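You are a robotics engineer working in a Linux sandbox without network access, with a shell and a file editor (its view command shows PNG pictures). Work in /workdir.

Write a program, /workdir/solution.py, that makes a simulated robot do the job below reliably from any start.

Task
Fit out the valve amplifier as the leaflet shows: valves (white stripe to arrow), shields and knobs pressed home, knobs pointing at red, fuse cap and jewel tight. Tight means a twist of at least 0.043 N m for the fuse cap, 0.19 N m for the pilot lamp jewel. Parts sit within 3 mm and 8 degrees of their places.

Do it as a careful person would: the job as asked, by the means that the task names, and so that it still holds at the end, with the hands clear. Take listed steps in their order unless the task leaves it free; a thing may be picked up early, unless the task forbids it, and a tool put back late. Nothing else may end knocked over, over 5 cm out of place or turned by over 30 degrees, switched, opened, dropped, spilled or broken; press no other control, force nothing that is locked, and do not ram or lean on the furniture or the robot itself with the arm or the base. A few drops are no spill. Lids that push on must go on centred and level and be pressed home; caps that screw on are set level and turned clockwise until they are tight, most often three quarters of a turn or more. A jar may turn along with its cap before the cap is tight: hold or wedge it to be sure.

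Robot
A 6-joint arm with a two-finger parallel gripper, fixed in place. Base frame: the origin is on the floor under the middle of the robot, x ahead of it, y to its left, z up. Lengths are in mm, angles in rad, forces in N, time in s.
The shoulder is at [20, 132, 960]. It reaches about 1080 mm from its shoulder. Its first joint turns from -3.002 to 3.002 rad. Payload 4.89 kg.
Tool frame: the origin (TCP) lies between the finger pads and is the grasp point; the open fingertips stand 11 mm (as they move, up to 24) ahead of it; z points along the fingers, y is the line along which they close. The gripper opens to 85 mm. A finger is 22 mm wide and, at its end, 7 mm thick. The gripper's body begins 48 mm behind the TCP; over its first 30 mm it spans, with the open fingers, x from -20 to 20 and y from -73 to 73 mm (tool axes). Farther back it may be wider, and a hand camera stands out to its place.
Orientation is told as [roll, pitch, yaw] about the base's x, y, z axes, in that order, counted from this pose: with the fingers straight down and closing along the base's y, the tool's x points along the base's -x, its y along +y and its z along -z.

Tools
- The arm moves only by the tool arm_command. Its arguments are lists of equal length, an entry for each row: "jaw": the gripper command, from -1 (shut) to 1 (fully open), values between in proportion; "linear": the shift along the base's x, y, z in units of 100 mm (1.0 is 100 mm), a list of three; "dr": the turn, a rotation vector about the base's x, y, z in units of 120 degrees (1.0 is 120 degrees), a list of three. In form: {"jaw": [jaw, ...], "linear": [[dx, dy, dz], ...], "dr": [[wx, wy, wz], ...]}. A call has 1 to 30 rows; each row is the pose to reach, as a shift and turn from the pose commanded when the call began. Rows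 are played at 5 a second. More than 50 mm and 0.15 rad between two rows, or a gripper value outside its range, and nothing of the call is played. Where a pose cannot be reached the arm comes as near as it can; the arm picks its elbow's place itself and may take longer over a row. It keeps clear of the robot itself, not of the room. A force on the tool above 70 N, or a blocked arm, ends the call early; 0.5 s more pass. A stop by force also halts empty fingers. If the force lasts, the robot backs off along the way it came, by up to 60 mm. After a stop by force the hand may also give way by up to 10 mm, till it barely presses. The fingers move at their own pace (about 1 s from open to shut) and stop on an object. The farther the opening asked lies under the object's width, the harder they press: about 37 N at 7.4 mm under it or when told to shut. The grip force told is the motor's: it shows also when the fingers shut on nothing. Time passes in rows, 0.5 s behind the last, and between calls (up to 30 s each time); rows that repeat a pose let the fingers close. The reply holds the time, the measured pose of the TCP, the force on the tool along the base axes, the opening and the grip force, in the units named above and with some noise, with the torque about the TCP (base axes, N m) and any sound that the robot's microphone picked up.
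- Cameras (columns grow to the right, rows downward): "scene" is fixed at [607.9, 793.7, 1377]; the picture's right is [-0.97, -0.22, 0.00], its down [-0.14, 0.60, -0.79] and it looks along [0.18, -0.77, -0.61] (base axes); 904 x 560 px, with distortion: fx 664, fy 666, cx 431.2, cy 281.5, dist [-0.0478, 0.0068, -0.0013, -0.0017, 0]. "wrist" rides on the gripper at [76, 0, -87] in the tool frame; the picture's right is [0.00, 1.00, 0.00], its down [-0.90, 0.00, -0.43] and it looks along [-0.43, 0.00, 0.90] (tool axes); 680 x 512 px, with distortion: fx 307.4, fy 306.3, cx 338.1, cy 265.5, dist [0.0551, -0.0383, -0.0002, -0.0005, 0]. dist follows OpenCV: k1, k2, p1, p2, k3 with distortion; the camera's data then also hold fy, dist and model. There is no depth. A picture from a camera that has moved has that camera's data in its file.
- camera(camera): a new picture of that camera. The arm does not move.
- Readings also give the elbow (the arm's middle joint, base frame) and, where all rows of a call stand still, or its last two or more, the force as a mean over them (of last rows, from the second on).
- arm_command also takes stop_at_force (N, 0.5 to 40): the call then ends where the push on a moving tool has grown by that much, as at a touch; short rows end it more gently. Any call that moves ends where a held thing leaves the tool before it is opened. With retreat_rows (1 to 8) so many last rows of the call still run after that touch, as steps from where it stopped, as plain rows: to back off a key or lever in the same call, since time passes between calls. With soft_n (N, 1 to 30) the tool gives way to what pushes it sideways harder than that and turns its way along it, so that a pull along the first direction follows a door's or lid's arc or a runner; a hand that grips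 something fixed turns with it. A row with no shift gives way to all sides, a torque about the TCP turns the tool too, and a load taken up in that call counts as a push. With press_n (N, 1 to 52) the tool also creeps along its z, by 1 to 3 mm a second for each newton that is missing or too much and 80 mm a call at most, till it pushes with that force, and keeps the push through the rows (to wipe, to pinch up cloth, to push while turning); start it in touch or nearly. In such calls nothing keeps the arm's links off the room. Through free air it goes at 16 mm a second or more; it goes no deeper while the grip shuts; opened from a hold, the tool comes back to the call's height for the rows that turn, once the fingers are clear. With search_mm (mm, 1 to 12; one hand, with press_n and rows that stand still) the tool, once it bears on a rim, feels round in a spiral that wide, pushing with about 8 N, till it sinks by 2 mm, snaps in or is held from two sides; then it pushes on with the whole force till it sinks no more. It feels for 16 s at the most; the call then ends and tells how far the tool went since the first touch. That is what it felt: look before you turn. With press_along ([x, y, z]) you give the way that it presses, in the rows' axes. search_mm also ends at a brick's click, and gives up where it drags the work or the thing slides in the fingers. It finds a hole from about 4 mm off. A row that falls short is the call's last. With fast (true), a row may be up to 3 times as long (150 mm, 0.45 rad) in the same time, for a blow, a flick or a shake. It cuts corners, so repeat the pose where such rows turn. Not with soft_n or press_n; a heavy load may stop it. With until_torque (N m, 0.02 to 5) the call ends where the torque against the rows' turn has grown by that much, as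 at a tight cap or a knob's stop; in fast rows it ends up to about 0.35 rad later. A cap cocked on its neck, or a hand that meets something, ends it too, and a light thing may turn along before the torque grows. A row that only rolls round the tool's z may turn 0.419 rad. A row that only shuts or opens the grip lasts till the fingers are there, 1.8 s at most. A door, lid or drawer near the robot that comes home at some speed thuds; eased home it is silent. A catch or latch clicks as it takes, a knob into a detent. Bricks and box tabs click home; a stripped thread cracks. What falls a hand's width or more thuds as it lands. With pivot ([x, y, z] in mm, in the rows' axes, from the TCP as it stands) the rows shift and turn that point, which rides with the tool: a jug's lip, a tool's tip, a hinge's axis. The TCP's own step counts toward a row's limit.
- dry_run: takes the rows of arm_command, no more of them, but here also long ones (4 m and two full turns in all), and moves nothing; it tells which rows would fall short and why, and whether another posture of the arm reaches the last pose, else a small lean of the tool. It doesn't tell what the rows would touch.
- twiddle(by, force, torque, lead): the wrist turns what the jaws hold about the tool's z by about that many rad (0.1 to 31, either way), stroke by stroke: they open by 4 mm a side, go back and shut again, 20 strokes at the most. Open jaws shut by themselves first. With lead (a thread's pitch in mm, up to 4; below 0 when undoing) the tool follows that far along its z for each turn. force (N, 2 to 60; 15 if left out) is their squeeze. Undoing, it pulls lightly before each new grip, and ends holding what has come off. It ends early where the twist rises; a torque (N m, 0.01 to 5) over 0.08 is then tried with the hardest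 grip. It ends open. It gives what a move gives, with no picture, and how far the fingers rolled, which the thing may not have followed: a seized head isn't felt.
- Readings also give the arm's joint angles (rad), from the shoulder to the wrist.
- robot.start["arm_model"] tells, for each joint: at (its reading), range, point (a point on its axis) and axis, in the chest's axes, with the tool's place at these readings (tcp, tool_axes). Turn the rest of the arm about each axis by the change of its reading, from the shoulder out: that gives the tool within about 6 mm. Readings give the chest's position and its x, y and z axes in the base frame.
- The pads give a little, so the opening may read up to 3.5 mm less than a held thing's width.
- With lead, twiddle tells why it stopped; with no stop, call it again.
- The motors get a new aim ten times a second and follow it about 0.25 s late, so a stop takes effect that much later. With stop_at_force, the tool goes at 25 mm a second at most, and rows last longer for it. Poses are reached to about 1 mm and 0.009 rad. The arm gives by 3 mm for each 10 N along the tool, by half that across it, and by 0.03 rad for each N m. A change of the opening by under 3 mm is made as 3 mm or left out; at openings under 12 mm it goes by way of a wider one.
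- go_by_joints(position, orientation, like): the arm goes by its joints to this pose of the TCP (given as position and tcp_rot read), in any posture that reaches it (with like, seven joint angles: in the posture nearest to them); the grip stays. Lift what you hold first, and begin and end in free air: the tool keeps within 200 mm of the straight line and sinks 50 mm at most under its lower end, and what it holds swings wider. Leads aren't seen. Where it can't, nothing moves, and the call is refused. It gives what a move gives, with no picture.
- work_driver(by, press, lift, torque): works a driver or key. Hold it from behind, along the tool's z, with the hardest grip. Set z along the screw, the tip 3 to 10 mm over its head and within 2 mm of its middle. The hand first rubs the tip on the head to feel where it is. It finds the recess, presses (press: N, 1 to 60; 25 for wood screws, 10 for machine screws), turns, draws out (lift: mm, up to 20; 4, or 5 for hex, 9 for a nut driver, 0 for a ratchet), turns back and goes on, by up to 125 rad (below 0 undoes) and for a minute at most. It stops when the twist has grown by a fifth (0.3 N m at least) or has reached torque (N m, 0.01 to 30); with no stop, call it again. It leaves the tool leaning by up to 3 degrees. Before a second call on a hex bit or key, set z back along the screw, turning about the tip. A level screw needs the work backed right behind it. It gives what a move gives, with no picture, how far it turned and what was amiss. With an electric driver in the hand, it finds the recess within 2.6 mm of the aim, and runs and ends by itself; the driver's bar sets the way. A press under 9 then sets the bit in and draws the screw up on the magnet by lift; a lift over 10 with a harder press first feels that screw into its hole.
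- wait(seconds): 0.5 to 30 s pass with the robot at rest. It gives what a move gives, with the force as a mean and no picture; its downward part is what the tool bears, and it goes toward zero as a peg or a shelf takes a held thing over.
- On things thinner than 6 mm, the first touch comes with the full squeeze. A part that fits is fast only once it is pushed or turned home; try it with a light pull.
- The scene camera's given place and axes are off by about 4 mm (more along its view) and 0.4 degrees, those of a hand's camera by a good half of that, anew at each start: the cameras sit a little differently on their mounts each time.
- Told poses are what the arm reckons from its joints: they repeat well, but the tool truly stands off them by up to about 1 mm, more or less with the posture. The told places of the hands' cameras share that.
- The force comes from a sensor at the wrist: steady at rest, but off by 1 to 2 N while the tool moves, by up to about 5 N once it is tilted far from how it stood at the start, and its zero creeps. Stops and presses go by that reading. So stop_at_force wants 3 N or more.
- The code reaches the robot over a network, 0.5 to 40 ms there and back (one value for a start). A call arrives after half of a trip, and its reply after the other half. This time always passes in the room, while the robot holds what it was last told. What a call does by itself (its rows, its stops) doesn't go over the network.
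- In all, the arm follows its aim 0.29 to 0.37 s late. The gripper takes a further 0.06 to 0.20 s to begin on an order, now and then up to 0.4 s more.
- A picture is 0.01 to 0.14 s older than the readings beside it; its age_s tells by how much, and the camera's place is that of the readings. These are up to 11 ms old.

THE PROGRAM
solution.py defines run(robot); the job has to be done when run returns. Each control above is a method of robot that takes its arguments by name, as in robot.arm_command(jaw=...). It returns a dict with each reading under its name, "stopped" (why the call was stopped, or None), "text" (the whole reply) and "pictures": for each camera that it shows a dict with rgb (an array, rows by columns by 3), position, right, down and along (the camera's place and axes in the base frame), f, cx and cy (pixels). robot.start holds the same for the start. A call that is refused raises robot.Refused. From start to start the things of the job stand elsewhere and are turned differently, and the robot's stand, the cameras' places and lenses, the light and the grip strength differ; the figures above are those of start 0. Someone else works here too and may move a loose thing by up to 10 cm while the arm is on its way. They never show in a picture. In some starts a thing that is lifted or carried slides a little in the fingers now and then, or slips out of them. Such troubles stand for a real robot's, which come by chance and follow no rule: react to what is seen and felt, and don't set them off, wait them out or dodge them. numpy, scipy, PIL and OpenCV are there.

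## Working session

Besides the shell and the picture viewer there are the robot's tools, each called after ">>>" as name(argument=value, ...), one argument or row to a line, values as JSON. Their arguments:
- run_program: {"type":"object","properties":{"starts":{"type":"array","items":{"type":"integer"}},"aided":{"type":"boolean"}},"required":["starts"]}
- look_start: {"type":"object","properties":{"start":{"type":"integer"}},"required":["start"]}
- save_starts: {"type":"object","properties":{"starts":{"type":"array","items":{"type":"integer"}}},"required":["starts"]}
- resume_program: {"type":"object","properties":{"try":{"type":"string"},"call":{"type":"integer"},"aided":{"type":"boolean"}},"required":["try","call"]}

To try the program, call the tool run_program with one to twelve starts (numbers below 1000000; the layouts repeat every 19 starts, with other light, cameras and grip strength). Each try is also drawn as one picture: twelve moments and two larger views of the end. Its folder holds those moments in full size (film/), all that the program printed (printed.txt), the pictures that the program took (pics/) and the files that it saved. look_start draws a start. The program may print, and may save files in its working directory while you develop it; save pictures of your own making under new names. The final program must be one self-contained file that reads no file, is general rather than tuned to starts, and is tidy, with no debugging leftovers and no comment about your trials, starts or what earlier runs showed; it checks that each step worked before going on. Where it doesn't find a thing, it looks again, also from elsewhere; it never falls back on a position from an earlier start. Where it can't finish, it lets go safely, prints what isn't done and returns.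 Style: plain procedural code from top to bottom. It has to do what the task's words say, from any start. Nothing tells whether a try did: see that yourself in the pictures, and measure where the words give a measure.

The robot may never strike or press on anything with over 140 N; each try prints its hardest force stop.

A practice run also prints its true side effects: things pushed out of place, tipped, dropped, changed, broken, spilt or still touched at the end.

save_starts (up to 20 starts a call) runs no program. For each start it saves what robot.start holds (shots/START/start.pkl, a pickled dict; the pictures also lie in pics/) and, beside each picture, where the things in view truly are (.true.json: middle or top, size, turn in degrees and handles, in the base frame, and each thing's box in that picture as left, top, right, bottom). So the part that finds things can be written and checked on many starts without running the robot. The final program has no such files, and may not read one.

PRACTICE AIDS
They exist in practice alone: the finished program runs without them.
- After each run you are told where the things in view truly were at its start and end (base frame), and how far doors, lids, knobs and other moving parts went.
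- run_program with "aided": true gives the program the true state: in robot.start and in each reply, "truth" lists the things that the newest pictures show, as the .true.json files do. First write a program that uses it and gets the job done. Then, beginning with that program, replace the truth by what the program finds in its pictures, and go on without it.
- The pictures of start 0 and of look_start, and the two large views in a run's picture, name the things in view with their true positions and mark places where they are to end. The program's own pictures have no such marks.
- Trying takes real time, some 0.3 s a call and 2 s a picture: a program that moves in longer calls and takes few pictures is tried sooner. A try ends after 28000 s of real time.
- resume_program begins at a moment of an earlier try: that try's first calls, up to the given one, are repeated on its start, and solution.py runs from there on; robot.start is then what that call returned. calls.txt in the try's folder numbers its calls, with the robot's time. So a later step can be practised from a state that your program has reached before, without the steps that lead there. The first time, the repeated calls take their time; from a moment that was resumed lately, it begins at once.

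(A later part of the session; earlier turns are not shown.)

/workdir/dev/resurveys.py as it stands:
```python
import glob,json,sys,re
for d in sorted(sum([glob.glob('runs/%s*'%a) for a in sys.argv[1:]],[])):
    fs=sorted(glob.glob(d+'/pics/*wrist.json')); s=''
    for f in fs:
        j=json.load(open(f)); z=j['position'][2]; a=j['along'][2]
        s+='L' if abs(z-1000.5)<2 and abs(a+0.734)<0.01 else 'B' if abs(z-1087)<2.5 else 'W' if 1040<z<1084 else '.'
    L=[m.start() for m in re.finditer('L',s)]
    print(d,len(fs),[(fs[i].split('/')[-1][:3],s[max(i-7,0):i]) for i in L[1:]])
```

View /tmp/m.png

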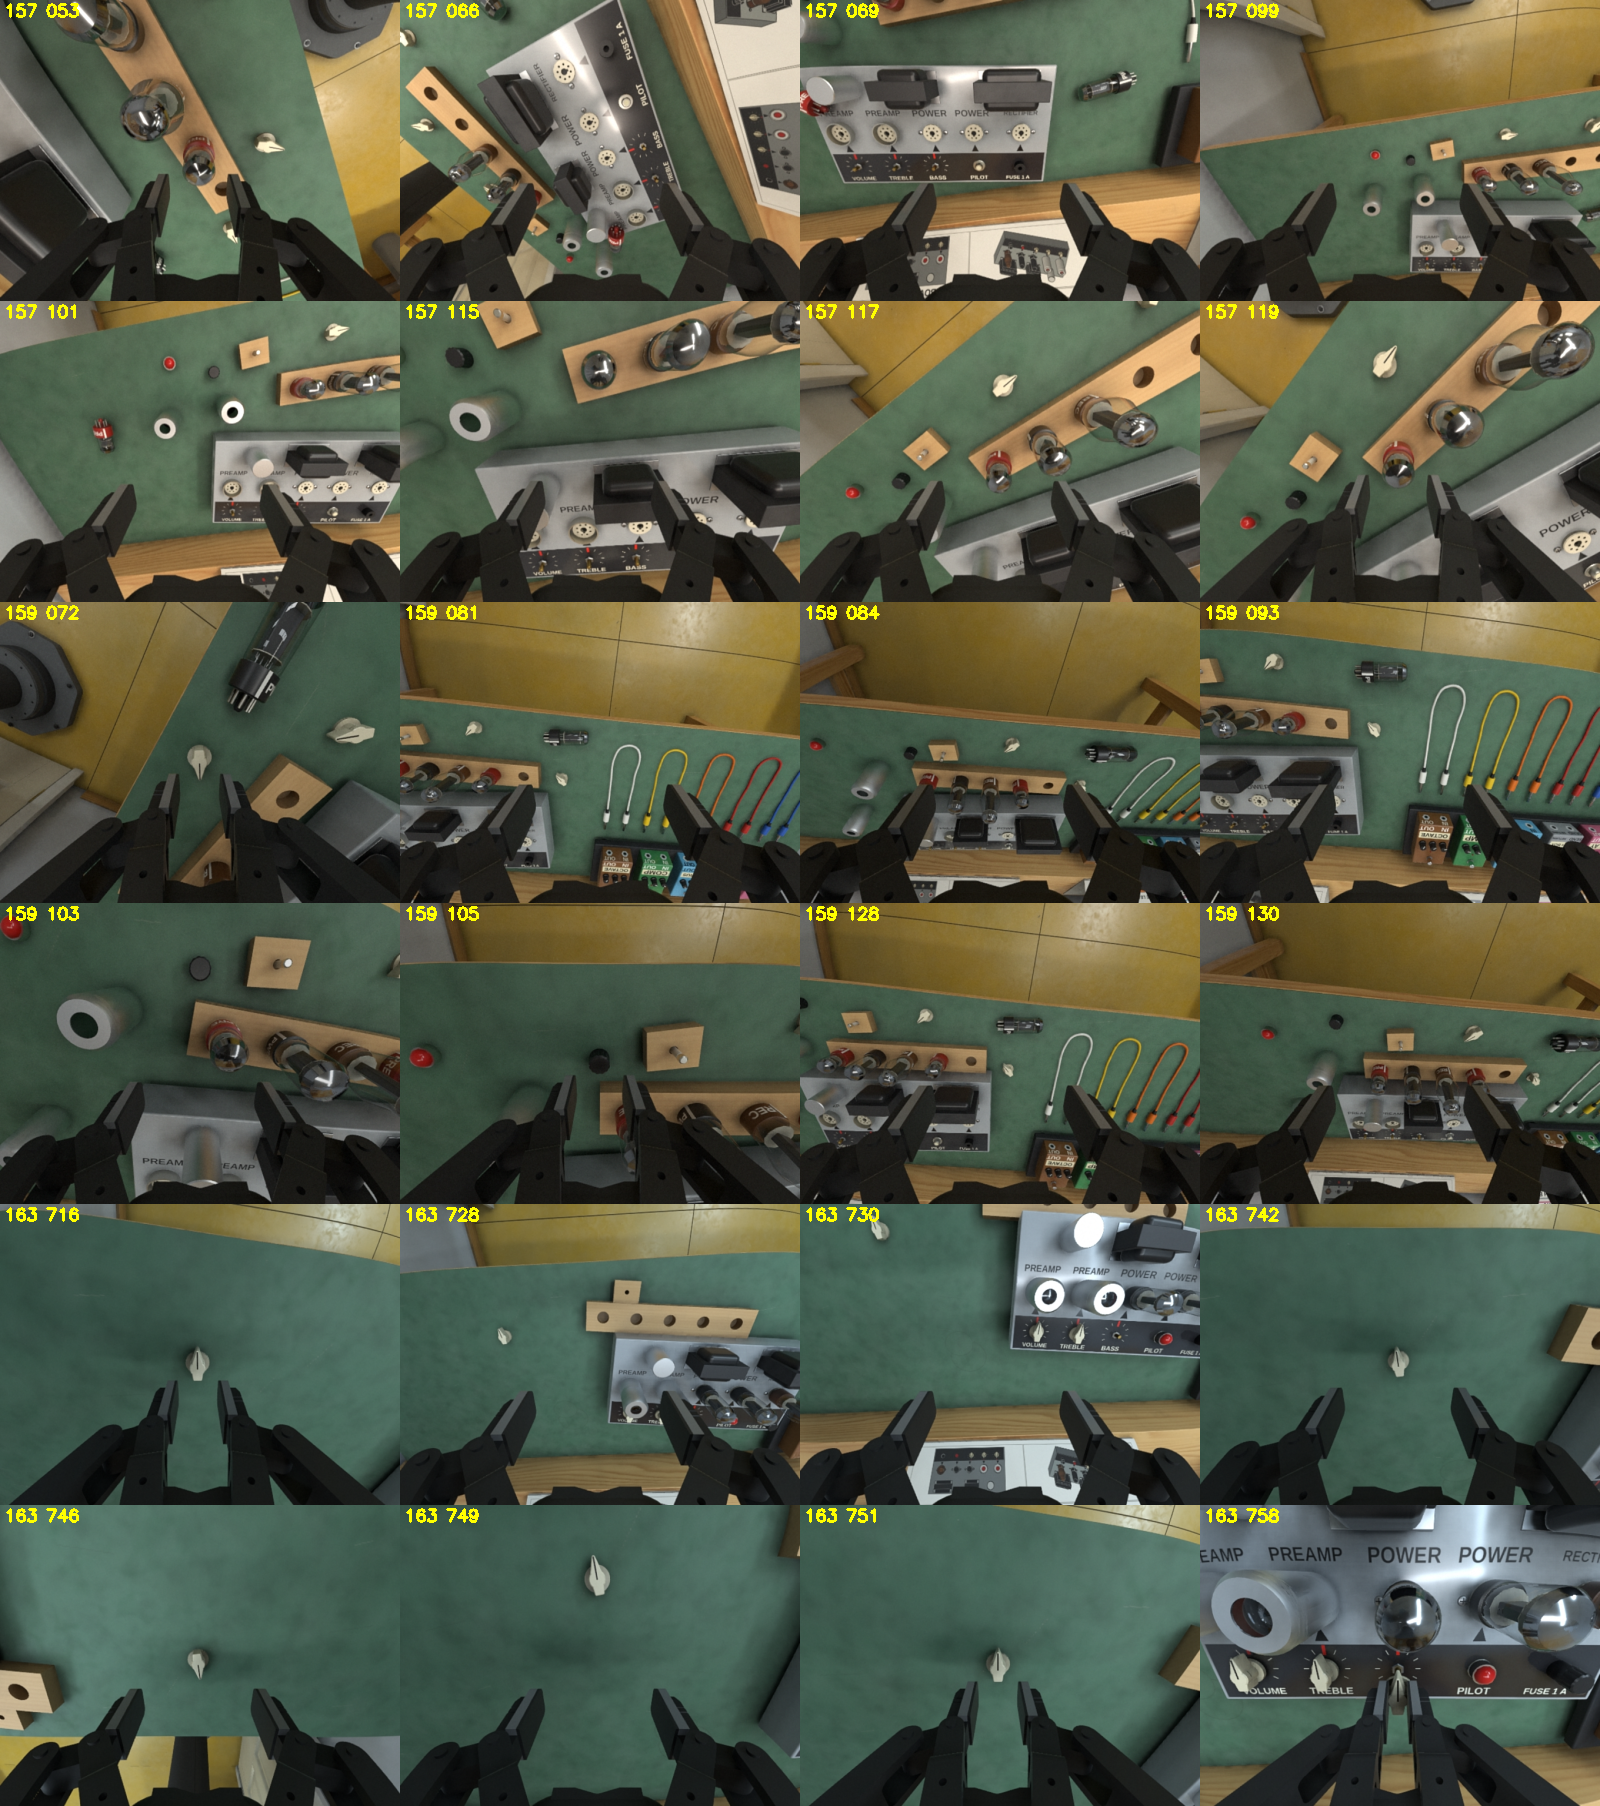

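```bash
cd /workdir && cat > dev/mont3.py <<'EOF'
import glob,cv2,numpy as np,json,sys
d=sys.argv[1]; a,b=int(sys.argv[2]),int(sys.argv[3])
fs=[f for f in sorted(glob.glob('runs/%s/pics/*wrist.png'%d)) if a<=int(f.split('/')[-1][:3])<=b]
ims=[]
for f in fs:
    im=cv2.resize(cv2.imread(f),(400,301),interpolation=cv2.INTER_AREA); cv2.putText(im,d[-3:]+' '+f.split('/')[-1][:3],(4,16),0,0.55,(0,255,255),2); ims.append(im)
while len(ims)%4: ims.append(ims[0]*0)
cv2.imwrite('/tmp/m.png',np.vstack([np.hstack(ims[i:i+4]) for i in range(0,len(ims),4)]))
EOF
python3 dev/mont3.py 042_start159 40 101; sed -n 40,125p runs/042_start159/calls.txt | awk '{printf "%s:%s%s ",$1,$2,($4=="camera"?"C":"")}'
```

```text
40:104.2C 41:105.3 42:107.8 43:109.3 44:110.8 45:116.0 46:120.9 47:122.4 48:123.5 49:126.2 50:127.3 51:128.4 52:135.3 53:139.8 54:139.8C 55:144.9 56:145.0C 57:146.2 58:148.7 59:150.0 60:151.5 61:152.8 62:158.5 63:159.4 64:159.5C 65:163.0 66:163.1C 67:166.6 68:166.7C 69:169.4 70:169.4C 71:172.6 72:172.6C 73:175.6 74:175.6C 75:179.8 76:179.8C 77:183.4 78:183.4C 79:187.0 80:187.0C 81:213.6 82:213.6C 83:216.7 84:216.8C 85:217.9 86:220.4 87:221.8 88:223.3 89:225.5 90:226.6 91:229.3 92:230.6 93:231.7 94:238.6 95:239.6 96:242.8 97:245.1 98:249.2 99:250.7 100:252.0 101:253.7 102:258.9 103:259.8 104:259.8C 105:263.4 106:263.4C 107:266.9 108:267.0C 109:269.7 110:269.8C 111:272.9 112:273.0C 113:276.1 114:276.1C 115:280.3 116:280.3C 117:283.9 118:283.9C 119:287.5 120:287.5C 121:312.2 122:315.1 123:315.1C 124:320.1 125:321.0 
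```

View /tmp/m.png

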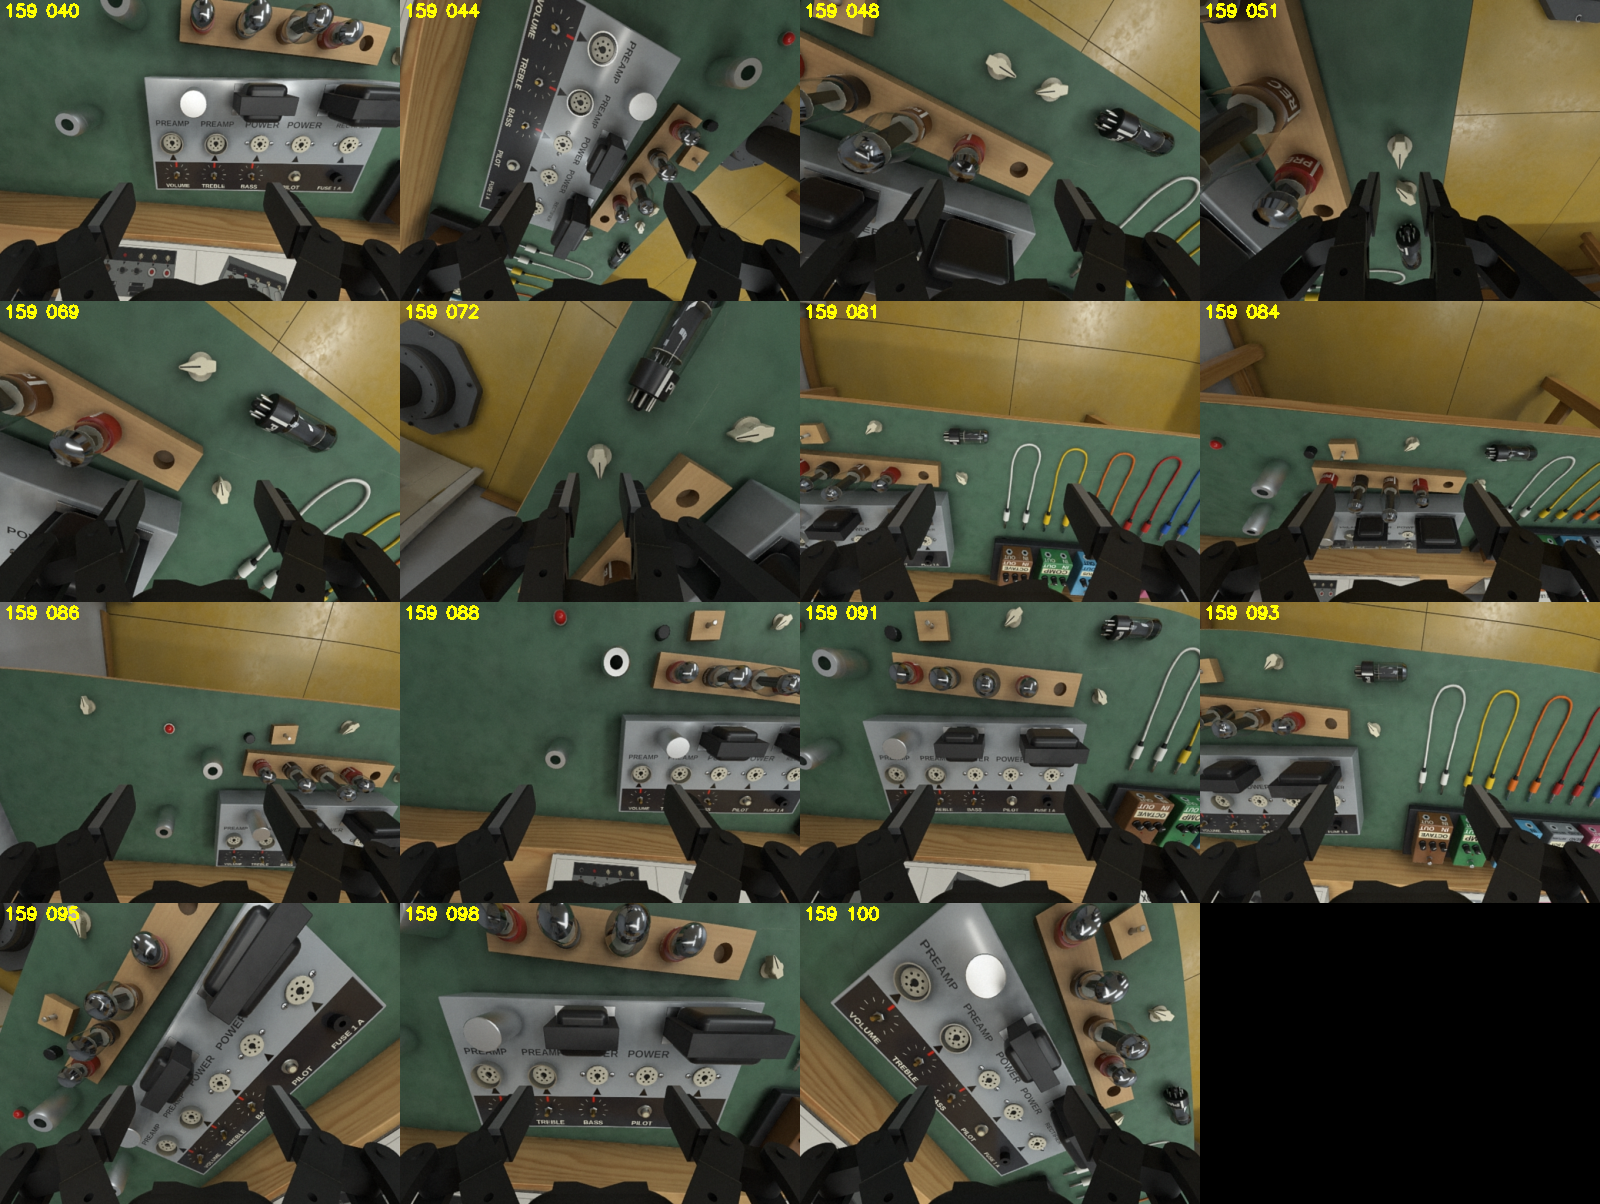

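>>> run_program(
  starts=[500007,500108,500209,500310,500411,500512,500613,500714,500815,500916,501017,501118],
)

```text
start 500007: the program ran to its end; ended at 1072 s after 478 calls; force stops 0; side effects: none; picture: runs/044_start500007/film.png
truly, at the start (base frame, mm): amplifier chassis middle [752.0, -363.0, 801.0], turned -135.0 degrees; mains fuse middle [539.0, -194.0, 760.0], turned -143.0 degrees; preamp valve middle [772.0, -175.0, 773.0], turned -76.0 degrees; preamp valve middle [592.0, -310.0, 781.0], turned -167.0 degrees; valve shield middle [498.0, -324.0, 773.0], turned -157.0 degrees; valve shield middle [550.0, -583.0, 773.0], turned 171.0 degrees; power valve middle [821.0, -70.0, 755.0], turned -38.0 degrees; power valve middle [632.0, -265.0, 790.0], turned -92.0 degrees; rectifier valve middle [671.0, -220.0, 797.0], turned -157.0 degrees; fuse cap middle [476.0, -400.0, 748.0], turned -126.0 degrees; pilot lamp jewel middle [416.0, -347.0, 748.0], turned -14.0 degrees; pointer knob middle [681.0, -56.0, 748.0], turned 120.0 degrees; pointer knob middle [641.0, -110.0, 748.0], turned -165.0 degrees; pointer knob middle [582.0, -142.0, 748.0], turned -87.0 degrees; valve block middle [671.0, -220.0, 750.0], turned -132.0 degrees; fuse block middle [539.0, -194.0, 748.0], turned -143.0 degrees
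truly, at the end (base frame, mm): amplifier chassis middle [752.0, -363.0, 801.0], turned -135.0 degrees; preamp valve middle [806.0, -311.0, 821.0], turned -136.0 degrees; preamp valve middle [855.0, -262.0, 821.0], turned -136.0 degrees; valve shield middle [805.0, -311.0, 829.0], turned -73.0 degrees; valve shield middle [855.0, -261.0, 829.0], turned -158.0 degrees; power valve middle [709.0, -406.0, 830.0], turned -135.0 degrees; power valve middle [756.0, -360.0, 830.0], turned -135.0 degrees; rectifier valve middle [656.0, -458.0, 837.0], turned -135.0 degrees; fuse cap middle [614.0, -415.0, 816.0], turned -122.0 degrees; pilot lamp jewel middle [664.0, -366.0, 807.0], turned 8.0 degrees; pointer knob middle [719.0, -315.0, 807.0], turned -135.0 degrees; pointer knob middle [765.0, -270.0, 807.0], turned -136.0 degrees; pointer knob middle [811.0, -224.0, 807.0], turned -136.0 degrees; fuse block middle [539.0, -194.0, 748.0], turned -143.0 degrees; valve block middle [671.0, -220.0, 750.0], turned -132.0 degrees

start 500108: the program ran to its end; ended at 1256 s after 598 calls; force stops 0; side effects: none; picture: runs/044_start500108/film.png
truly, at the start (base frame, mm): amplifier chassis middle [897.0, 35.0, 801.0], turned 81.0 degrees; mains fuse middle [620.0, 49.0, 760.0], turned -93.0 degrees; preamp valve middle [717.0, 195.0, 781.0], turned -70.0 degrees; preamp valve middle [702.0, 16.0, 781.0], turned -130.0 degrees; valve shield middle [661.0, -116.0, 773.0], turned -114.0 degrees; valve shield middle [680.0, -188.0, 773.0], turned -52.0 degrees; power valve middle [778.0, 304.0, 755.0], turned -30.0 degrees; power valve middle [707.0, 75.0, 790.0], turned -55.0 degrees; rectifier valve middle [712.0, 135.0, 797.0], turned -120.0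 degrees; fuse cap middle [610.0, -34.0, 748.0], turned 85.0 degrees; pilot lamp jewel middle [725.0, -130.0, 748.0], turned -78.0 degrees; pointer knob middle [735.0, 381.0, 748.0], turned -93.0 degrees; pointer knob middle [621.0, 196.0, 748.0], turned 107.0 degrees; pointer knob middle [638.0, 128.0, 748.0], turned -101.0 degrees
truly, at the end (base frame, mm): amplifier chassis middle [897.0, 35.0, 801.0], turned 81.0 degrees; preamp valve middle [887.0, -39.0, 821.0], turned 81.0 degrees; valve shield middle [886.0, -39.0, 829.0], turned 178.0 degrees; valve shield middle [875.0, -108.0, 829.0], turned -42.0 degrees; power valve middle [907.0, 94.0, 830.0], turned 81.0 degrees; power valve middle [897.0, 30.0, 830.0], turned 82.0 degrees; rectifier valve middle [916.0, 169.0, 838.0], turned 87.0 degrees; fuse cap middle [977.0, 159.0, 816.0], turned 94.0 degrees; pilot lamp jewel middle [967.0, 90.0, 807.0], turned -77.0 degrees; pointer knob middle [943.0, -48.0, 807.0], turned 82.0 degrees; pointer knob middle [933.0, -112.0, 807.0], turned 83.0 degrees; pointer knob middle [952.0, 16.0, 807.0], turned 82.0 degrees; fuse block middle [620.0, 49.0, 748.0], turned -93.0 degrees; valve block middle [712.0, 135.0, 750.0], turned -95.0 degrees

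start 500209: the program ran to its end; ended at 1285 s after 578 calls; force stops 0; side effects: none; picture: runs/044_start500209/film.png
truly, at the start (base frame, mm): amplifier chassis middle [808.0, 172.0, 801.0], turned -84.0 degrees; mains fuse middle [539.0, 250.0, 760.0], turned -102.0 degrees; preamp valve middle [678.0, 417.0, 774.0], turned -130.0 degrees; preamp valve middle [612.0, 200.0, 781.0], turned -125.0 degrees; valve shield middle [654.0, 75.0, 773.0], turned -64.0 degrees; valve shield middle [639.0, -27.0, 773.0], turned -37.0 degrees; power valve middle [749.0, 435.0, 755.0], turned -139.0 degrees; power valve middle [612.0, 260.0, 790.0], turned -50.0 degrees; rectifier valve middle [612.0, 320.0, 797.0], turned -115.0 degrees; fuse cap middle [538.0, 180.0, 748.0], turned 8.0 degrees; pilot lamp jewel middle [586.0, 127.0, 748.0], turned 154.0 degrees; pointer knob middle [587.0, 512.0, 748.0], turned 159.0 degrees; pointer knob middle [546.0, 461.0, 748.0], turned -152.0 degrees; pointer knob middle [528.0, 382.0, 748.0], turned -24.0 degrees; fuse block middle [539.0, 250.0, 748.0], turned -102.0 degrees; valve block middle [612.0, 320.0, 750.0], turned -90.0 degrees
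truly, at the end (base frame, mm): amplifier chassis middle [808.0, 172.0, 801.0], turned -84.0 degrees; preamp valve middle [794.0, 316.0, 821.0], turned -84.0 degrees; preamp valve middle [801.0, 246.0, 821.0], turned -84.0 degrees; valve shield middle [794.0, 316.0, 829.0], turned -36.0 degrees; valve shield middle [800.0, 246.0, 829.0], turned 31.0 degrees; power valve middle [814.0, 112.0, 830.0], turned -84.0 degrees; power valve middle [807.0, 177.0, 830.0], turned -85.0 degrees; rectifier valve middle [821.0, 37.0, 837.0], turned -83.0 degrees; fuse cap middle [761.0, 31.0, 816.0], turned -7.0 degrees; pilot lamp jewel middle [754.0, 101.0, 807.0], turned 116.0 degrees; pointer knob middle [743.0, 241.0, 807.0], turned -84.0 degrees; pointer knob middle [750.0, 176.0, 807.0], turned -82.0 degrees; pointer knob middle [737.0, 305.0, 807.0], turned -83.0 degrees; fuse block middle [539.0, 250.0, 748.0], turned -102.0 degrees; valve block middle [612.0, 320.0, 750.0], turned -90.0 degrees

start 500310: the program ran to its end; ended at 1017 s after 474 calls; force stops 0; side effects: none; picture: runs/044_start500310/film.png
truly, at the start (base frame, mm): amplifier chassis middle [902.0, 35.0, 801.0], turned -85.0 degrees; mains fuse middle [619.0, 42.0, 760.0], turned -93.0 degrees; preamp valve middle [703.0, 168.0, 781.0], turned -64.0 degrees; preamp valve middle [706.0, -12.0, 781.0], turned -124.0 degrees; valve shield middle [751.0, -160.0, 773.0], turned -80.0 degrees; valve shield middle [800.0, -226.0, 773.0], turned 25.0 degrees; power valve middle [742.0, 331.0, 755.0], turned 23.0 degrees; power valve middle [705.0, 48.0, 790.0], turned -49.0 degrees; rectifier valve middle [704.0, 108.0, 797.0], turned -114.0 degrees; fuse cap middle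 [636.0, -102.0, 748.0], turned 26.0 degrees; pilot lamp jewel middle [748.0, -78.0, 748.0], turned -103.0 degrees; pointer knob middle [632.0, 298.0, 748.0], turned 147.0 degrees; pointer knob middle [625.0, 175.0, 748.0], turned -144.0 degrees; pointer knob middle [622.0, 119.0, 748.0], turned -2.0 degrees; fuse block middle [619.0, 42.0, 748.0], turned -93.0 degrees
truly, at the end (base frame, mm): amplifier chassis middle [902.0, 35.0, 801.0], turned -85.0 degrees; preamp valve middle [895.0, 110.0, 821.0], turned -85.0 degrees; preamp valve middle [889.0, 179.0, 821.0], turned -84.0 degrees; valve shield middle [895.0, 110.0, 829.0], turned -134.0 degrees; valve shield middle [888.0, 179.0, 829.0], turned 54.0 degrees; power valve middle [908.0, -25.0, 830.0], turned -85.0 degrees; power valve middle [902.0, 40.0, 830.0], turned -84.0 degrees; rectifier valve middle [915.0, -99.0, 837.0], turned -85.0 degrees; fuse cap middle [855.0, -105.0, 816.0], turned 41.0 degrees; pilot lamp jewel middle [848.0, -35.0, 807.0], turned -80.0 degrees; pointer knob middle [844.0, 40.0, 807.0], turned -83.0 degrees; pointer knob middle [832.0, 169.0, 807.0], turned -83.0 degrees; pointer knob middle [838.0, 104.0, 807.0], turned -86.0 degrees; fuse block middle [619.0, 42.0, 748.0], turned -93.0 degrees; valve block middle [704.0, 108.0, 750.0], turned -89.0 degrees

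start 500411: the program ran to its end; ended at 1065 s after 477 calls; force stops 0; side effects: none; picture: runs/044_start500411/film.png
truly, at the start (base frame, mm): amplifier chassis middle [691.0, -544.0, 801.0], turned -144.0 degrees; mains fuse middle [490.0, -353.0, 760.0], turned -139.0 degrees; preamp valve middle [631.0, -305.0, 781.0], turned -110.0 degrees; preamp valve middle [441.0, -536.0, 774.0], turned -8.0 degrees; valve shield middle [397.0, -465.0, 773.0], turned -129.0 degrees; valve shield middle [334.0, -582.0, 773.0], turned 68.0 degrees; power valve middle [716.0, -174.0, 755.0], turned 60.0 degrees; power valve middle [546.0, -390.0, 790.0], turned -95.0 degrees; rectifier valve middle [588.0, -348.0, 797.0], turned -160.0 degrees; fuse cap middle [435.0, -386.0, 748.0], turned 72.0 degrees; pilot lamp jewel middle [365.0, -427.0, 748.0], turned 134.0 degrees; pointer knob middle [637.0, -205.0, 748.0], turned -121.0 degrees; pointer knob middle [567.0, -233.0, 748.0], turned 66.0 degrees; pointer knob middle [517.0, -279.0, 748.0], turned -67.0 degrees; white patch lead middle [817.0, -110.0, 743.0]; valve block middle [588.0, -348.0, 750.0], turned -135.0 degrees
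truly, at the end (base frame, mm): amplifier chassis middle [691.0, -544.0, 801.0], turned -144.0 degrees; preamp valve middle [752.0, -500.0, 821.0], turned -143.0 degrees; preamp valve middle [808.0, -458.0, 821.0], turned -143.0 degrees; valve shield middle [809.0, -459.0, 829.0], turned -104.0 degrees; valve shield middle [752.0, -500.0, 829.0], turned 176.0 degrees; power valve middle [643.0, -580.0, 830.0], turned -143.0 degrees; power valve middle [696.0, -541.0, 830.0], turned -142.0 degrees; rectifier valve middle [583.0, -624.0, 837.0], turned -143.0 degrees; fuse cap middle [547.0, -575.0, 816.0], turned 108.0 degrees; pilot lamp jewel middle [604.0, -534.0, 807.0], turned 117.0 degrees; pointer knob middle [771.0, -415.0, 807.0], turned -142.0 degrees; pointer knob middle [666.0, -492.0, 807.0], turned -145.0 degrees; pointer knob middle [718.0, -454.0, 807.0], turned -144.0 degrees; valve block middle [588.0, -348.0, 750.0], turned -135.0 degrees; fuse block middle [490.0, -353.0, 748.0], turned -139.0 degrees; white patch lead middle [817.0, -110.0, 743.0]

start 500512: the program ran to its end; ended at 1592 s after 684 calls; force stops 0; side effects: none; picture: runs/044_start500512/film.png
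truly, at the start (base frame, mm): amplifier chassis middle [878.0, 291.0, 801.0], turned 94.0 degrees; mains fuse middle [570.0, 263.0, 760.0], turned -92.0 degrees; preamp valve middle [688.0, 379.0, 781.0], turned -76.0 degrees; preamp valve middle [654.0, 202.0, 781.0], turned -136.0 degrees; valve shield middle [738.0, 46.0, 773.0], turned -54.0 degrees; valve shield middle [658.0, 12.0, 773.0], turned -84.0 degrees; power valve middle [764.0, 546.0, 755.0], turned -127.0 degrees; power valve middle [665.0, 261.0, 790.0], turned -61.0 degrees; rectifier valve middle [677.0, 320.0, 797.0], turned -126.0 degrees; fuse cap middle [575.0, 179.0, 748.0], turned -68.0 degrees; pilot lamp jewel middle [572.0, 105.0, 748.0], turned -68.0 degrees; pointer knob middle [650.0, 553.0, 748.0], turned -109.0 degrees; pointer knob middle [574.0, 464.0, 748.0], turned 151.0 degrees; pointer knob middle [582.0, 359.0, 748.0], turned 141.0 degrees; fuse block middle [570.0, 263.0, 748.0], turned -92.0 degrees
truly, at the end (base frame, mm): amplifier chassis middle [864.0, 288.0, 801.0], turned 94.0 degrees; preamp valve middle [870.0, 213.0, 821.0], turned 93.0 degrees; valve shield middle [869.0, 213.0, 829.0], turned 39.0 degrees; valve shield middle [873.0, 143.0, 829.0], turned -80.0 degrees; power valve middle [861.0, 348.0, 830.0], turned 94.0 degrees; power valve middle [865.0, 283.0, 830.0], turned 94.0 degrees; rectifier valve middle [857.0, 423.0, 837.0], turned 95.0 degrees; fuse cap middle [916.0, 427.0, 816.0], turned -64.0 degrees; pilot lamp jewel middle [920.0, 357.0, 806.0], turned -55.0 degrees; pointer knob middle [922.0, 282.0, 807.0], turned 93.0 degrees; pointer knob middle [930.0, 152.0, 807.0], turned 93.0 degrees; pointer knob middle [926.0, 217.0, 807.0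], turned 94.0 degrees; fuse block middle [570.0, 263.0, 748.0], turned -92.0 degrees; valve block middle [677.0, 320.0, 750.0], turned -101.0 degrees

start 500613: the program ran to its end; ended at 1032 s after 464 calls; force stops 0; side effects: none; picture: runs/044_start500613/film.png
truly, at the start (base frame, mm): amplifier chassis middle [950.0, 146.0, 801.0], turned -95.0 degrees; mains fuse middle [679.0, 206.0, 760.0], turned -71.0 degrees; preamp valve middle [785.0, 322.0, 781.0], turned -63.0 degrees; preamp valve middle [792.0, 142.0, 781.0], turned -123.0 degrees; valve shield middle [772.0, 67.0, 773.0], turned 38.0 degrees; valve shield middle [781.0, -57.0, 773.0], turned 89.0 degrees; power valve middle [817.0, 496.0, 755.0], turned 130.0 degrees; power valve middle [790.0, 202.0, 790.0], turned -48.0 degrees; rectifier valve middle [788.0, 262.0, 797.0], turned -113.0 degrees; fuse cap middle [682.0, 121.0, 748.0], turned -175.0 degrees; pilot lamp jewel middle [675.0, -17.0, 748.0], turned -2.0 degrees; pointer knob middle [701.0, 436.0, 748.0], turned -48.0 degrees; pointer knob middle [678.0, 355.0, 748.0], turned -105.0 degrees; pointer knob middle [684.0, 276.0, 748.0], turned -21.0 degrees
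truly, at the end (base frame, mm): amplifier chassis middle [950.0, 146.0, 801.0], turned -95.0 degrees; preamp valve middle [964.0, 290.0, 821.0], turned -95.0 degrees; preamp valve middle [958.0, 221.0, 821.0], turned -96.0 degrees; valve shield middle [957.0, 221.0, 829.0], turned 72.0 degrees; valve shield middle [964.0, 290.0, 829.0], turned 113.0 degrees; power valve middle [945.0, 86.0, 830.0], turned -96.0 degrees; power valve middle [951.0, 151.0, 830.0], turned -94.0 degrees; rectifier valve middle [938.0, 12.0, 837.0], turned -95.0 degrees; fuse cap middle [878.0, 17.0, 816.0], turned 169.0 degrees; pilot lamp jewel middle [884.0, 87.0, 807.0], turned 10.0 degrees; pointer knob middle [907.0, 291.0, 807.0], turned -96.0 degrees; pointer knob middle [900.0, 226.0, 807.0], turned -95.0 degrees; pointer knob middle [894.0, 161.0, 807.0], turned -97.0 degrees; fuse block middle [679.0, 206.0, 748.0], turned -71.0 degrees; valve block middle [788.0, 262.0, 750.0], turned -88.0 degrees

start 500714: the program ran to its end; ended at 1310 s after 593 calls; force stops 0; side effects: none; picture: runs/044_start500714/film.png
truly, at the start (base frame, mm): amplifier chassis middle [918.0, 264.0, 801.0], turned 95.0 degrees; mains fuse middle [696.0, 181.0, 760.0], turned -83.0 degrees; preamp valve middle [762.0, 330.0, 781.0], turned -65.0 degrees; preamp valve middle [762.0, 150.0, 781.0], turned -125.0 degrees; valve shield middle [759.0, 50.0, 773.0], turned 117.0 degrees; valve shield middle [915.0, -33.0, 773.0], turned 89.0 degrees; power valve middle [669.0, 475.0, 755.0], turned 5.0 degrees; power valve middle [762.0, 210.0, 790.0], turned -50.0 degrees; rectifier valve middle [762.0, 270.0, 797.0], turned -115.0 degrees; fuse cap middle [710.0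, 119.0, 748.0], turned -86.0 degrees; pilot lamp jewel middle [706.0, -37.0, 748.0], turned 55.0 degrees; pointer knob middle [767.0, 465.0, 748.0], turned 132.0 degrees; pointer knob middle [674.0, 376.0, 748.0], turned -147.0 degrees; pointer knob middle [678.0, 323.0, 748.0], turned -2.0 degrees
truly, at the end (base frame, mm): amplifier chassis middle [886.0, 259.0, 801.0], turned 94.0 degrees; preamp valve middle [891.0, 184.0, 821.0], turned 95.0 degrees; valve shield middle [891.0, 184.0, 829.0], turned 47.0 degrees; valve shield middle [896.0, 114.0, 829.0], turned 86.0 degrees; power valve middle [882.0, 319.0, 830.0], turned 95.0 degrees; power valve middle [886.0, 254.0, 830.0], turned 96.0 degrees; rectifier valve middle [877.0, 393.0, 837.0], turned 97.0 degrees; fuse cap middle [936.0, 397.0, 816.0], turned -68.0 degrees; pilot lamp jewel middle [941.0, 328.0, 807.0], turned 95.0 degrees; pointer knob middle [943.0, 253.0, 807.0], turned 95.0 degrees; pointer knob middle [952.0, 123.0, 807.0], turned 92.0 degrees; fuse block middle [696.0, 181.0, 748.0], turned -83.0 degrees; valve block middle [758.0, 270.0, 750.0], turned -88.0 degrees

start 500815: the program ran to its end; ended at 1072 s after 496 calls; force stops 0; side effects: none; picture: runs/044_start500815/film.png
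truly, at the start (base frame, mm): amplifier chassis middle [923.0, 206.0, 801.0], turned -95.0 degrees; mains fuse middle [693.0, 239.0, 760.0], turned -93.0 degrees; preamp valve middle [762.0, 380.0, 781.0], turned -65.0 degrees; preamp valve middle [762.0, 200.0, 781.0], turned -125.0 degrees; valve shield middle [736.0, 99.0, 773.0], turned -10.0 degrees; valve shield middle [839.0, -124.0, 773.0], turned 92.0 degrees; power valve middle [863.0, 502.0, 755.0], turned 162.0 degrees; power valve middle [762.0, 260.0, 790.0], turned -50.0 degrees; rectifier valve middle [762.0, 320.0, 797.0], turned -115.0 degrees; fuse cap middle [705.0, 148.0, 748.0], turned -100.0 degrees; pilot lamp jewel middle [772.0, -4.0, 748.0], turned -49.0 degrees; pointer knob middle [766.0, 546.0, 748.0], turned -3.0 degrees; pointer knob middle [690.0, 444.0, 748.0], turned 26.0 degrees; pointer knob middle [671.0, 339.0, 748.0], turned -30.0 degrees
truly, at the end (base frame, mm): amplifier chassis middle [923.0, 206.0, 801.0], turned -95.0 degrees; preamp valve middle [937.0, 350.0, 821.0], turned -95.0 degrees; preamp valve middle [930.0, 280.0, 821.0], turned -96.0 degrees; valve shield middle [930.0, 280.0, 829.0], turned 48.0 degrees; valve shield middle [936.0, 350.0, 829.0], turned 137.0 degrees; power valve middle [918.0, 146.0, 830.0], turned -95.0 degrees; power valve middle [924.0, 210.0, 830.0], turned -95.0 degrees; rectifier valve middle [911.0, 71.0, 837.0], turned -94.0 degrees; fuse cap middle [851.0, 77.0, 816.0], turned -93.0 degrees; pilot lamp jewel middle [857.0, 146.0, 806.0], turned -45.0 degrees; pointer knob middle [873.0, 285.0, 807.0], turned -98.0 degrees; pointer knob middle [867.0, 221.0, 807.0], turned -94.0 degrees; pointer knob middle [879.0, 350.0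, 807.0], turned -95.0 degrees; fuse block middle [693.0, 239.0, 748.0], turned -93.0 degrees; valve block middle [762.0, 320.0, 750.0], turned -90.0 degrees

start 500916: the program ran to its end; ended at 1184 s after 525 calls; force stops 0; side effects: none; picture: runs/044_start500916/film.png
truly, at the start (base frame, mm): amplifier chassis middle [856.0, 202.0, 801.0], turned 87.0 degrees; mains fuse middle [686.0, 50.0, 760.0], turned -84.0 degrees; preamp valve middle [706.0, 303.0, 781.0], turned -66.0 degrees; preamp valve middle [705.0, 123.0, 781.0], turned -126.0 degrees; valve shield middle [794.0, -62.0, 773.0], turned -118.0 degrees; valve shield middle [680.0, -184.0, 773.0], turned -76.0 degrees; power valve middle [707.0, 363.0, 790.0], turned -106.0 degrees; power valve middle [705.0, 183.0, 790.0], turned -51.0 degrees; rectifier valve middle [706.0, 243.0, 797.0], turned -116.0 degrees; fuse cap middle [639.0, 144.0, 748.0], turned -155.0 degrees; pilot lamp jewel middle [618.0, -61.0, 748.0], turned -74.0 degrees; pointer knob middle [640.0, 361.0, 748.0], turned -46.0 degrees; pointer knob middle [634.0, 288.0, 748.0], turned -139.0 degrees; pointer knob middle [641.0, 206.0, 748.0], turned -16.0 degrees
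truly, at the end (base frame, mm): amplifier chassis middle [856.0, 202.0, 801.0], turned 87.0 degrees; valve shield middle [853.0, 127.0, 829.0], turned -15.0 degrees; valve shield middle [850.0, 57.0, 829.0], turned -59.0 degrees; power valve middle [857.0, 197.0, 830.0], turned 88.0 degrees; power valve middle [860.0, 262.0, 830.0], turned 87.0 degrees; rectifier valve middle [863.0, 337.0, 837.0], turned 88.0 degrees; fuse cap middle [923.0, 334.0, 816.0], turned -150.0 degrees; pilot lamp jewel middle [919.0, 264.0, 806.0], turned -57.0 degrees; pointer knob middle [910.0, 124.0, 807.0], turned 87.0 degrees; pointer knob middle [907.0, 59.0, 807.0], turned 87.0 degrees; pointer knob middle [913.0, 189.0, 807.0], turned 88.0 degrees; valve block middle [706.0, 243.0, 750.0], turned -91.0 degrees; fuse block middle [686.0, 50.0, 748.0], turned -84.0 degrees; white patch lead middle [705.0, 550.0, 743.0]

start 501017: the program ran to its end; ended at 1142 s after 516 calls; force stops 0; side effects: none; picture: runs/044_start501017/film.png
truly, at the start (base frame, mm): amplifier chassis middle [927.0, 247.0, 801.0], turned -88.0 degrees; mains fuse middle [624.0, 211.0, 760.0], turned -88.0 degrees; preamp valve middle [712.0, 380.0, 781.0], turned -65.0 degrees; preamp valve middle [712.0, 200.0, 781.0], turned -125.0 degrees; valve shield middle [661.0, 84.0, 773.0], turned 115.0 degrees; valve shield middle [735.0, 99.0, 773.0], turned -177.0 degrees; power valve middle [783.0, 304.0, 755.0], turned -151.0 degrees; power valve middle [712.0, 260.0, 790.0], turned -50.0 degrees; rectifier valve middle [712.0, 320.0, 797.0], turned -115.0 degrees; fuse cap middle [618.0, 21.0, 748.0], turned -16.0 degrees; pilot lamp jewel middle [684.0, 139.0, 748.0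], turned -113.0 degrees; pointer knob middle [783.0, 542.0, 748.0], turned 44.0 degrees; pointer knob middle [652.0, 468.0, 748.0], turned 21.0 degrees; pointer knob middle [639.0, 392.0, 748.0], turned -36.0 degrees
truly, at the end (base frame, mm): amplifier chassis middle [926.0, 247.0, 801.0], turned -88.0 degrees; preamp valve middle [923.0, 392.0, 821.0], turned -88.0 degrees; preamp valve middle [925.0, 322.0, 821.0], turned -88.0 degrees; valve shield middle [924.0, 322.0, 829.0], turned 157.0 degrees; valve shield middle [922.0, 392.0, 829.0], turned -156.0 degrees; power valve middle [929.0, 187.0, 830.0], turned -90.0 degrees; power valve middle [927.0, 252.0, 830.0], turned -89.0 degrees; rectifier valve middle [930.0, 112.0, 837.0], turned -88.0 degrees; fuse cap middle [870.0, 111.0, 816.0], turned -15.0 degrees; pilot lamp jewel middle [868.0, 181.0, 806.0], turned -173.0 degrees; pointer knob middle [869.0, 256.0, 807.0], turned -90.0 degrees; pointer knob middle [867.0, 321.0, 807.0], turned -89.0 degrees; pointer knob middle [865.0, 386.0, 807.0], turned -88.0 degrees; fuse block middle [624.0, 211.0, 748.0], turned -88.0 degrees; valve block middle [712.0, 320.0, 750.0], turned -90.0 degrees

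start 501118: the program ran to its end; ended at 1209 s after 518 calls; force stops 0; side effects: none; picture: runs/044_start501118/film.png
truly, at the start (base frame, mm): amplifier chassis middle [794.0, 271.0, 801.0], turned 87.0 degrees; mains fuse middle [522.0, 211.0, 760.0], turned -90.0 degrees; preamp valve middle [615.0, 406.0, 781.0], turned -67.0 degrees; preamp valve middle [663.0, 203.0, 765.0], turned -99.0 degrees; valve shield middle [658.0, 19.0, 773.0], turned -91.0 degrees; valve shield middle [547.0, -9.0, 773.0], turned -167.0 degrees; power valve middle [619.0, 554.0, 755.0], turned 171.0 degrees; power valve middle [611.0, 286.0, 790.0], turned -52.0 degrees; rectifier valve middle [671.0, 343.0, 782.0], turned -26.0 degrees; fuse cap middle [528.0, 152.0, 748.0], turned -58.0 degrees; pilot lamp jewel middle [583.0, 119.0, 748.0], turned 158.0 degrees; pointer knob middle [560.0, 539.0, 748.0], turned -44.0 degrees; pointer knob middle [531.0, 390.0, 748.0], turned -118.0 degrees; pointer knob middle [547.0, 297.0, 748.0], turned -32.0 degrees; fuse block middle [522.0, 211.0, 748.0], turned -90.0 degrees; valve block middle [613.0, 346.0, 750.0], turned -92.0 degrees
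truly, at the end (base frame, mm): amplifier chassis middle [794.0, 271.0, 801.0], turned 87.0 degrees; valve shield middle [787.0, 126.0, 829.0], turned -75.0 degrees; valve shield middle [790.0, 196.0, 829.0], turned -71.0 degrees; power valve middle [797.0, 331.0, 830.0], turned 87.0 degrees; power valve middle [794.0, 266.0, 830.0], turned 88.0 degrees; rectifier valve middle [800.0, 406.0, 837.0], turned 88.0 degrees; fuse cap middle [860.0, 403.0, 816.0], turned -101.0 degrees; pilot lamp jewel middle [857.0, 333.0, 807.0], turned 162.0 degrees; pointer knob middle [850.0, 258.0, 807.0], turned 87.0 degrees; pointer knob middle [844.0, 128.0, 807.0], turned 87.0 degrees; pointer knob middle [847.0, 193.0, 807.0], turned 86.0 degrees; fuse block middle [522.0, 211.0, 748.0], turned -90.0 degrees; valve block middle [613.0, 346.0, 750.0], turned -92.0 degrees
```

```bash
cd /workdir; cat runs/044_start*/printed.txt; python3 dev/resurveys.py 044
```

```text
runs/044_start500007 114 []
runs/044_start500108 115 []
runs/044_start500209 146 [('152', '..WWWWB'), ('190', '..WWWWB')]
runs/044_start500310 112 []
runs/044_start500411 112 []
runs/044_start500512 156 [('060', '..WWWWB'), ('206', 'WWWWWWB')]
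runs/044_start500613 112 []
runs/044_start500714 133 [('077', 'WWWW..B')]
runs/044_start500815 112 []
runs/044_start500916 121 [('338', 'WWWW..B')]
runs/044_start501017 125 [('505', 'WWWW..B')]
runs/044_start501118 119 []
```

View /workdir/runs/044_start500714/film.png

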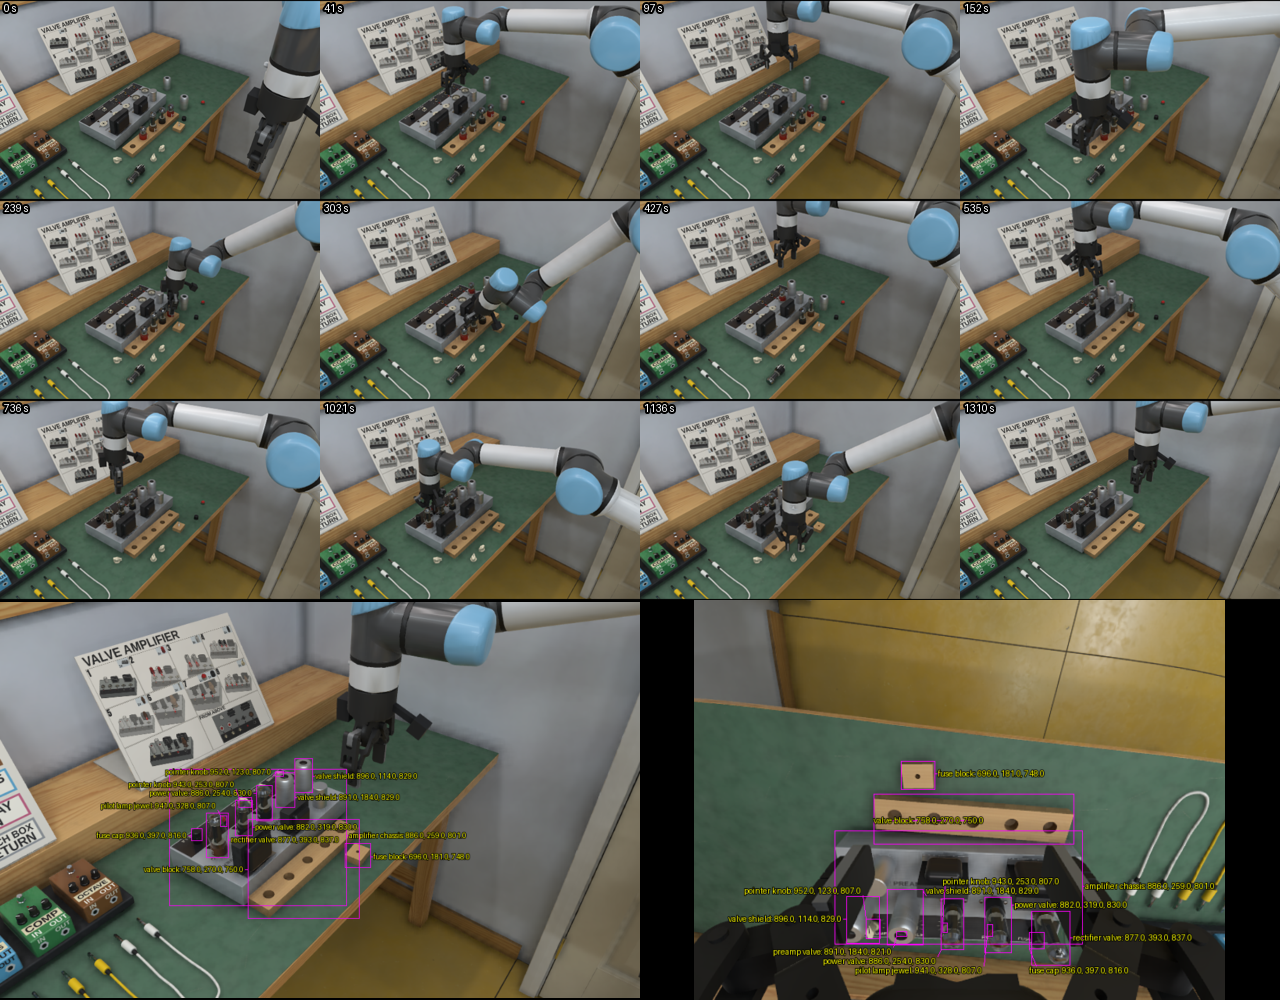

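```bash
cd /workdir && cat > dev/mont4.py <<'EOF'
import glob,cv2,numpy as np,json
R=[('044_start500209',152),('044_start500209',190),('044_start500512',60),('044_start500512',206)]
ims=[]
for d,n in R:
    fs=sorted(glob.glob('runs/%s/pics/*wrist.png'%d)); i=[k for k,f in enumerate(fs) if int(f.split('/')[-1][:3])==n][0]
    for k in ([-11,-10,-4,1,3] if n==206 else [-7,-6,-4,1,3]):
        k=i+k
        im=cv2.resize(cv2.imread(fs[k]),(360,271),interpolation=cv2.INTER_AREA); cv2.putText(im,d[-6:]+' '+fs[k].split('/')[-1][:3],(4,16),0,0.55,(0,255,255),2); ims.append(im)
cv2.imwrite('/tmp/m.png',np.vstack([np.hstack(ims[i:i+5]) for i in range(0,20,5)]))
EOF
python3 dev/mont4.py; ls runs/044_start500714/film
```

```text
00_0s.png
01_41s.png
02_97s.png
03_152s.png
04_239s.png
05_303s.png
06_427s.png
07_535s.png
08_736s.png
09_1021s.png
10_1136s.png
11_1310s.png
```

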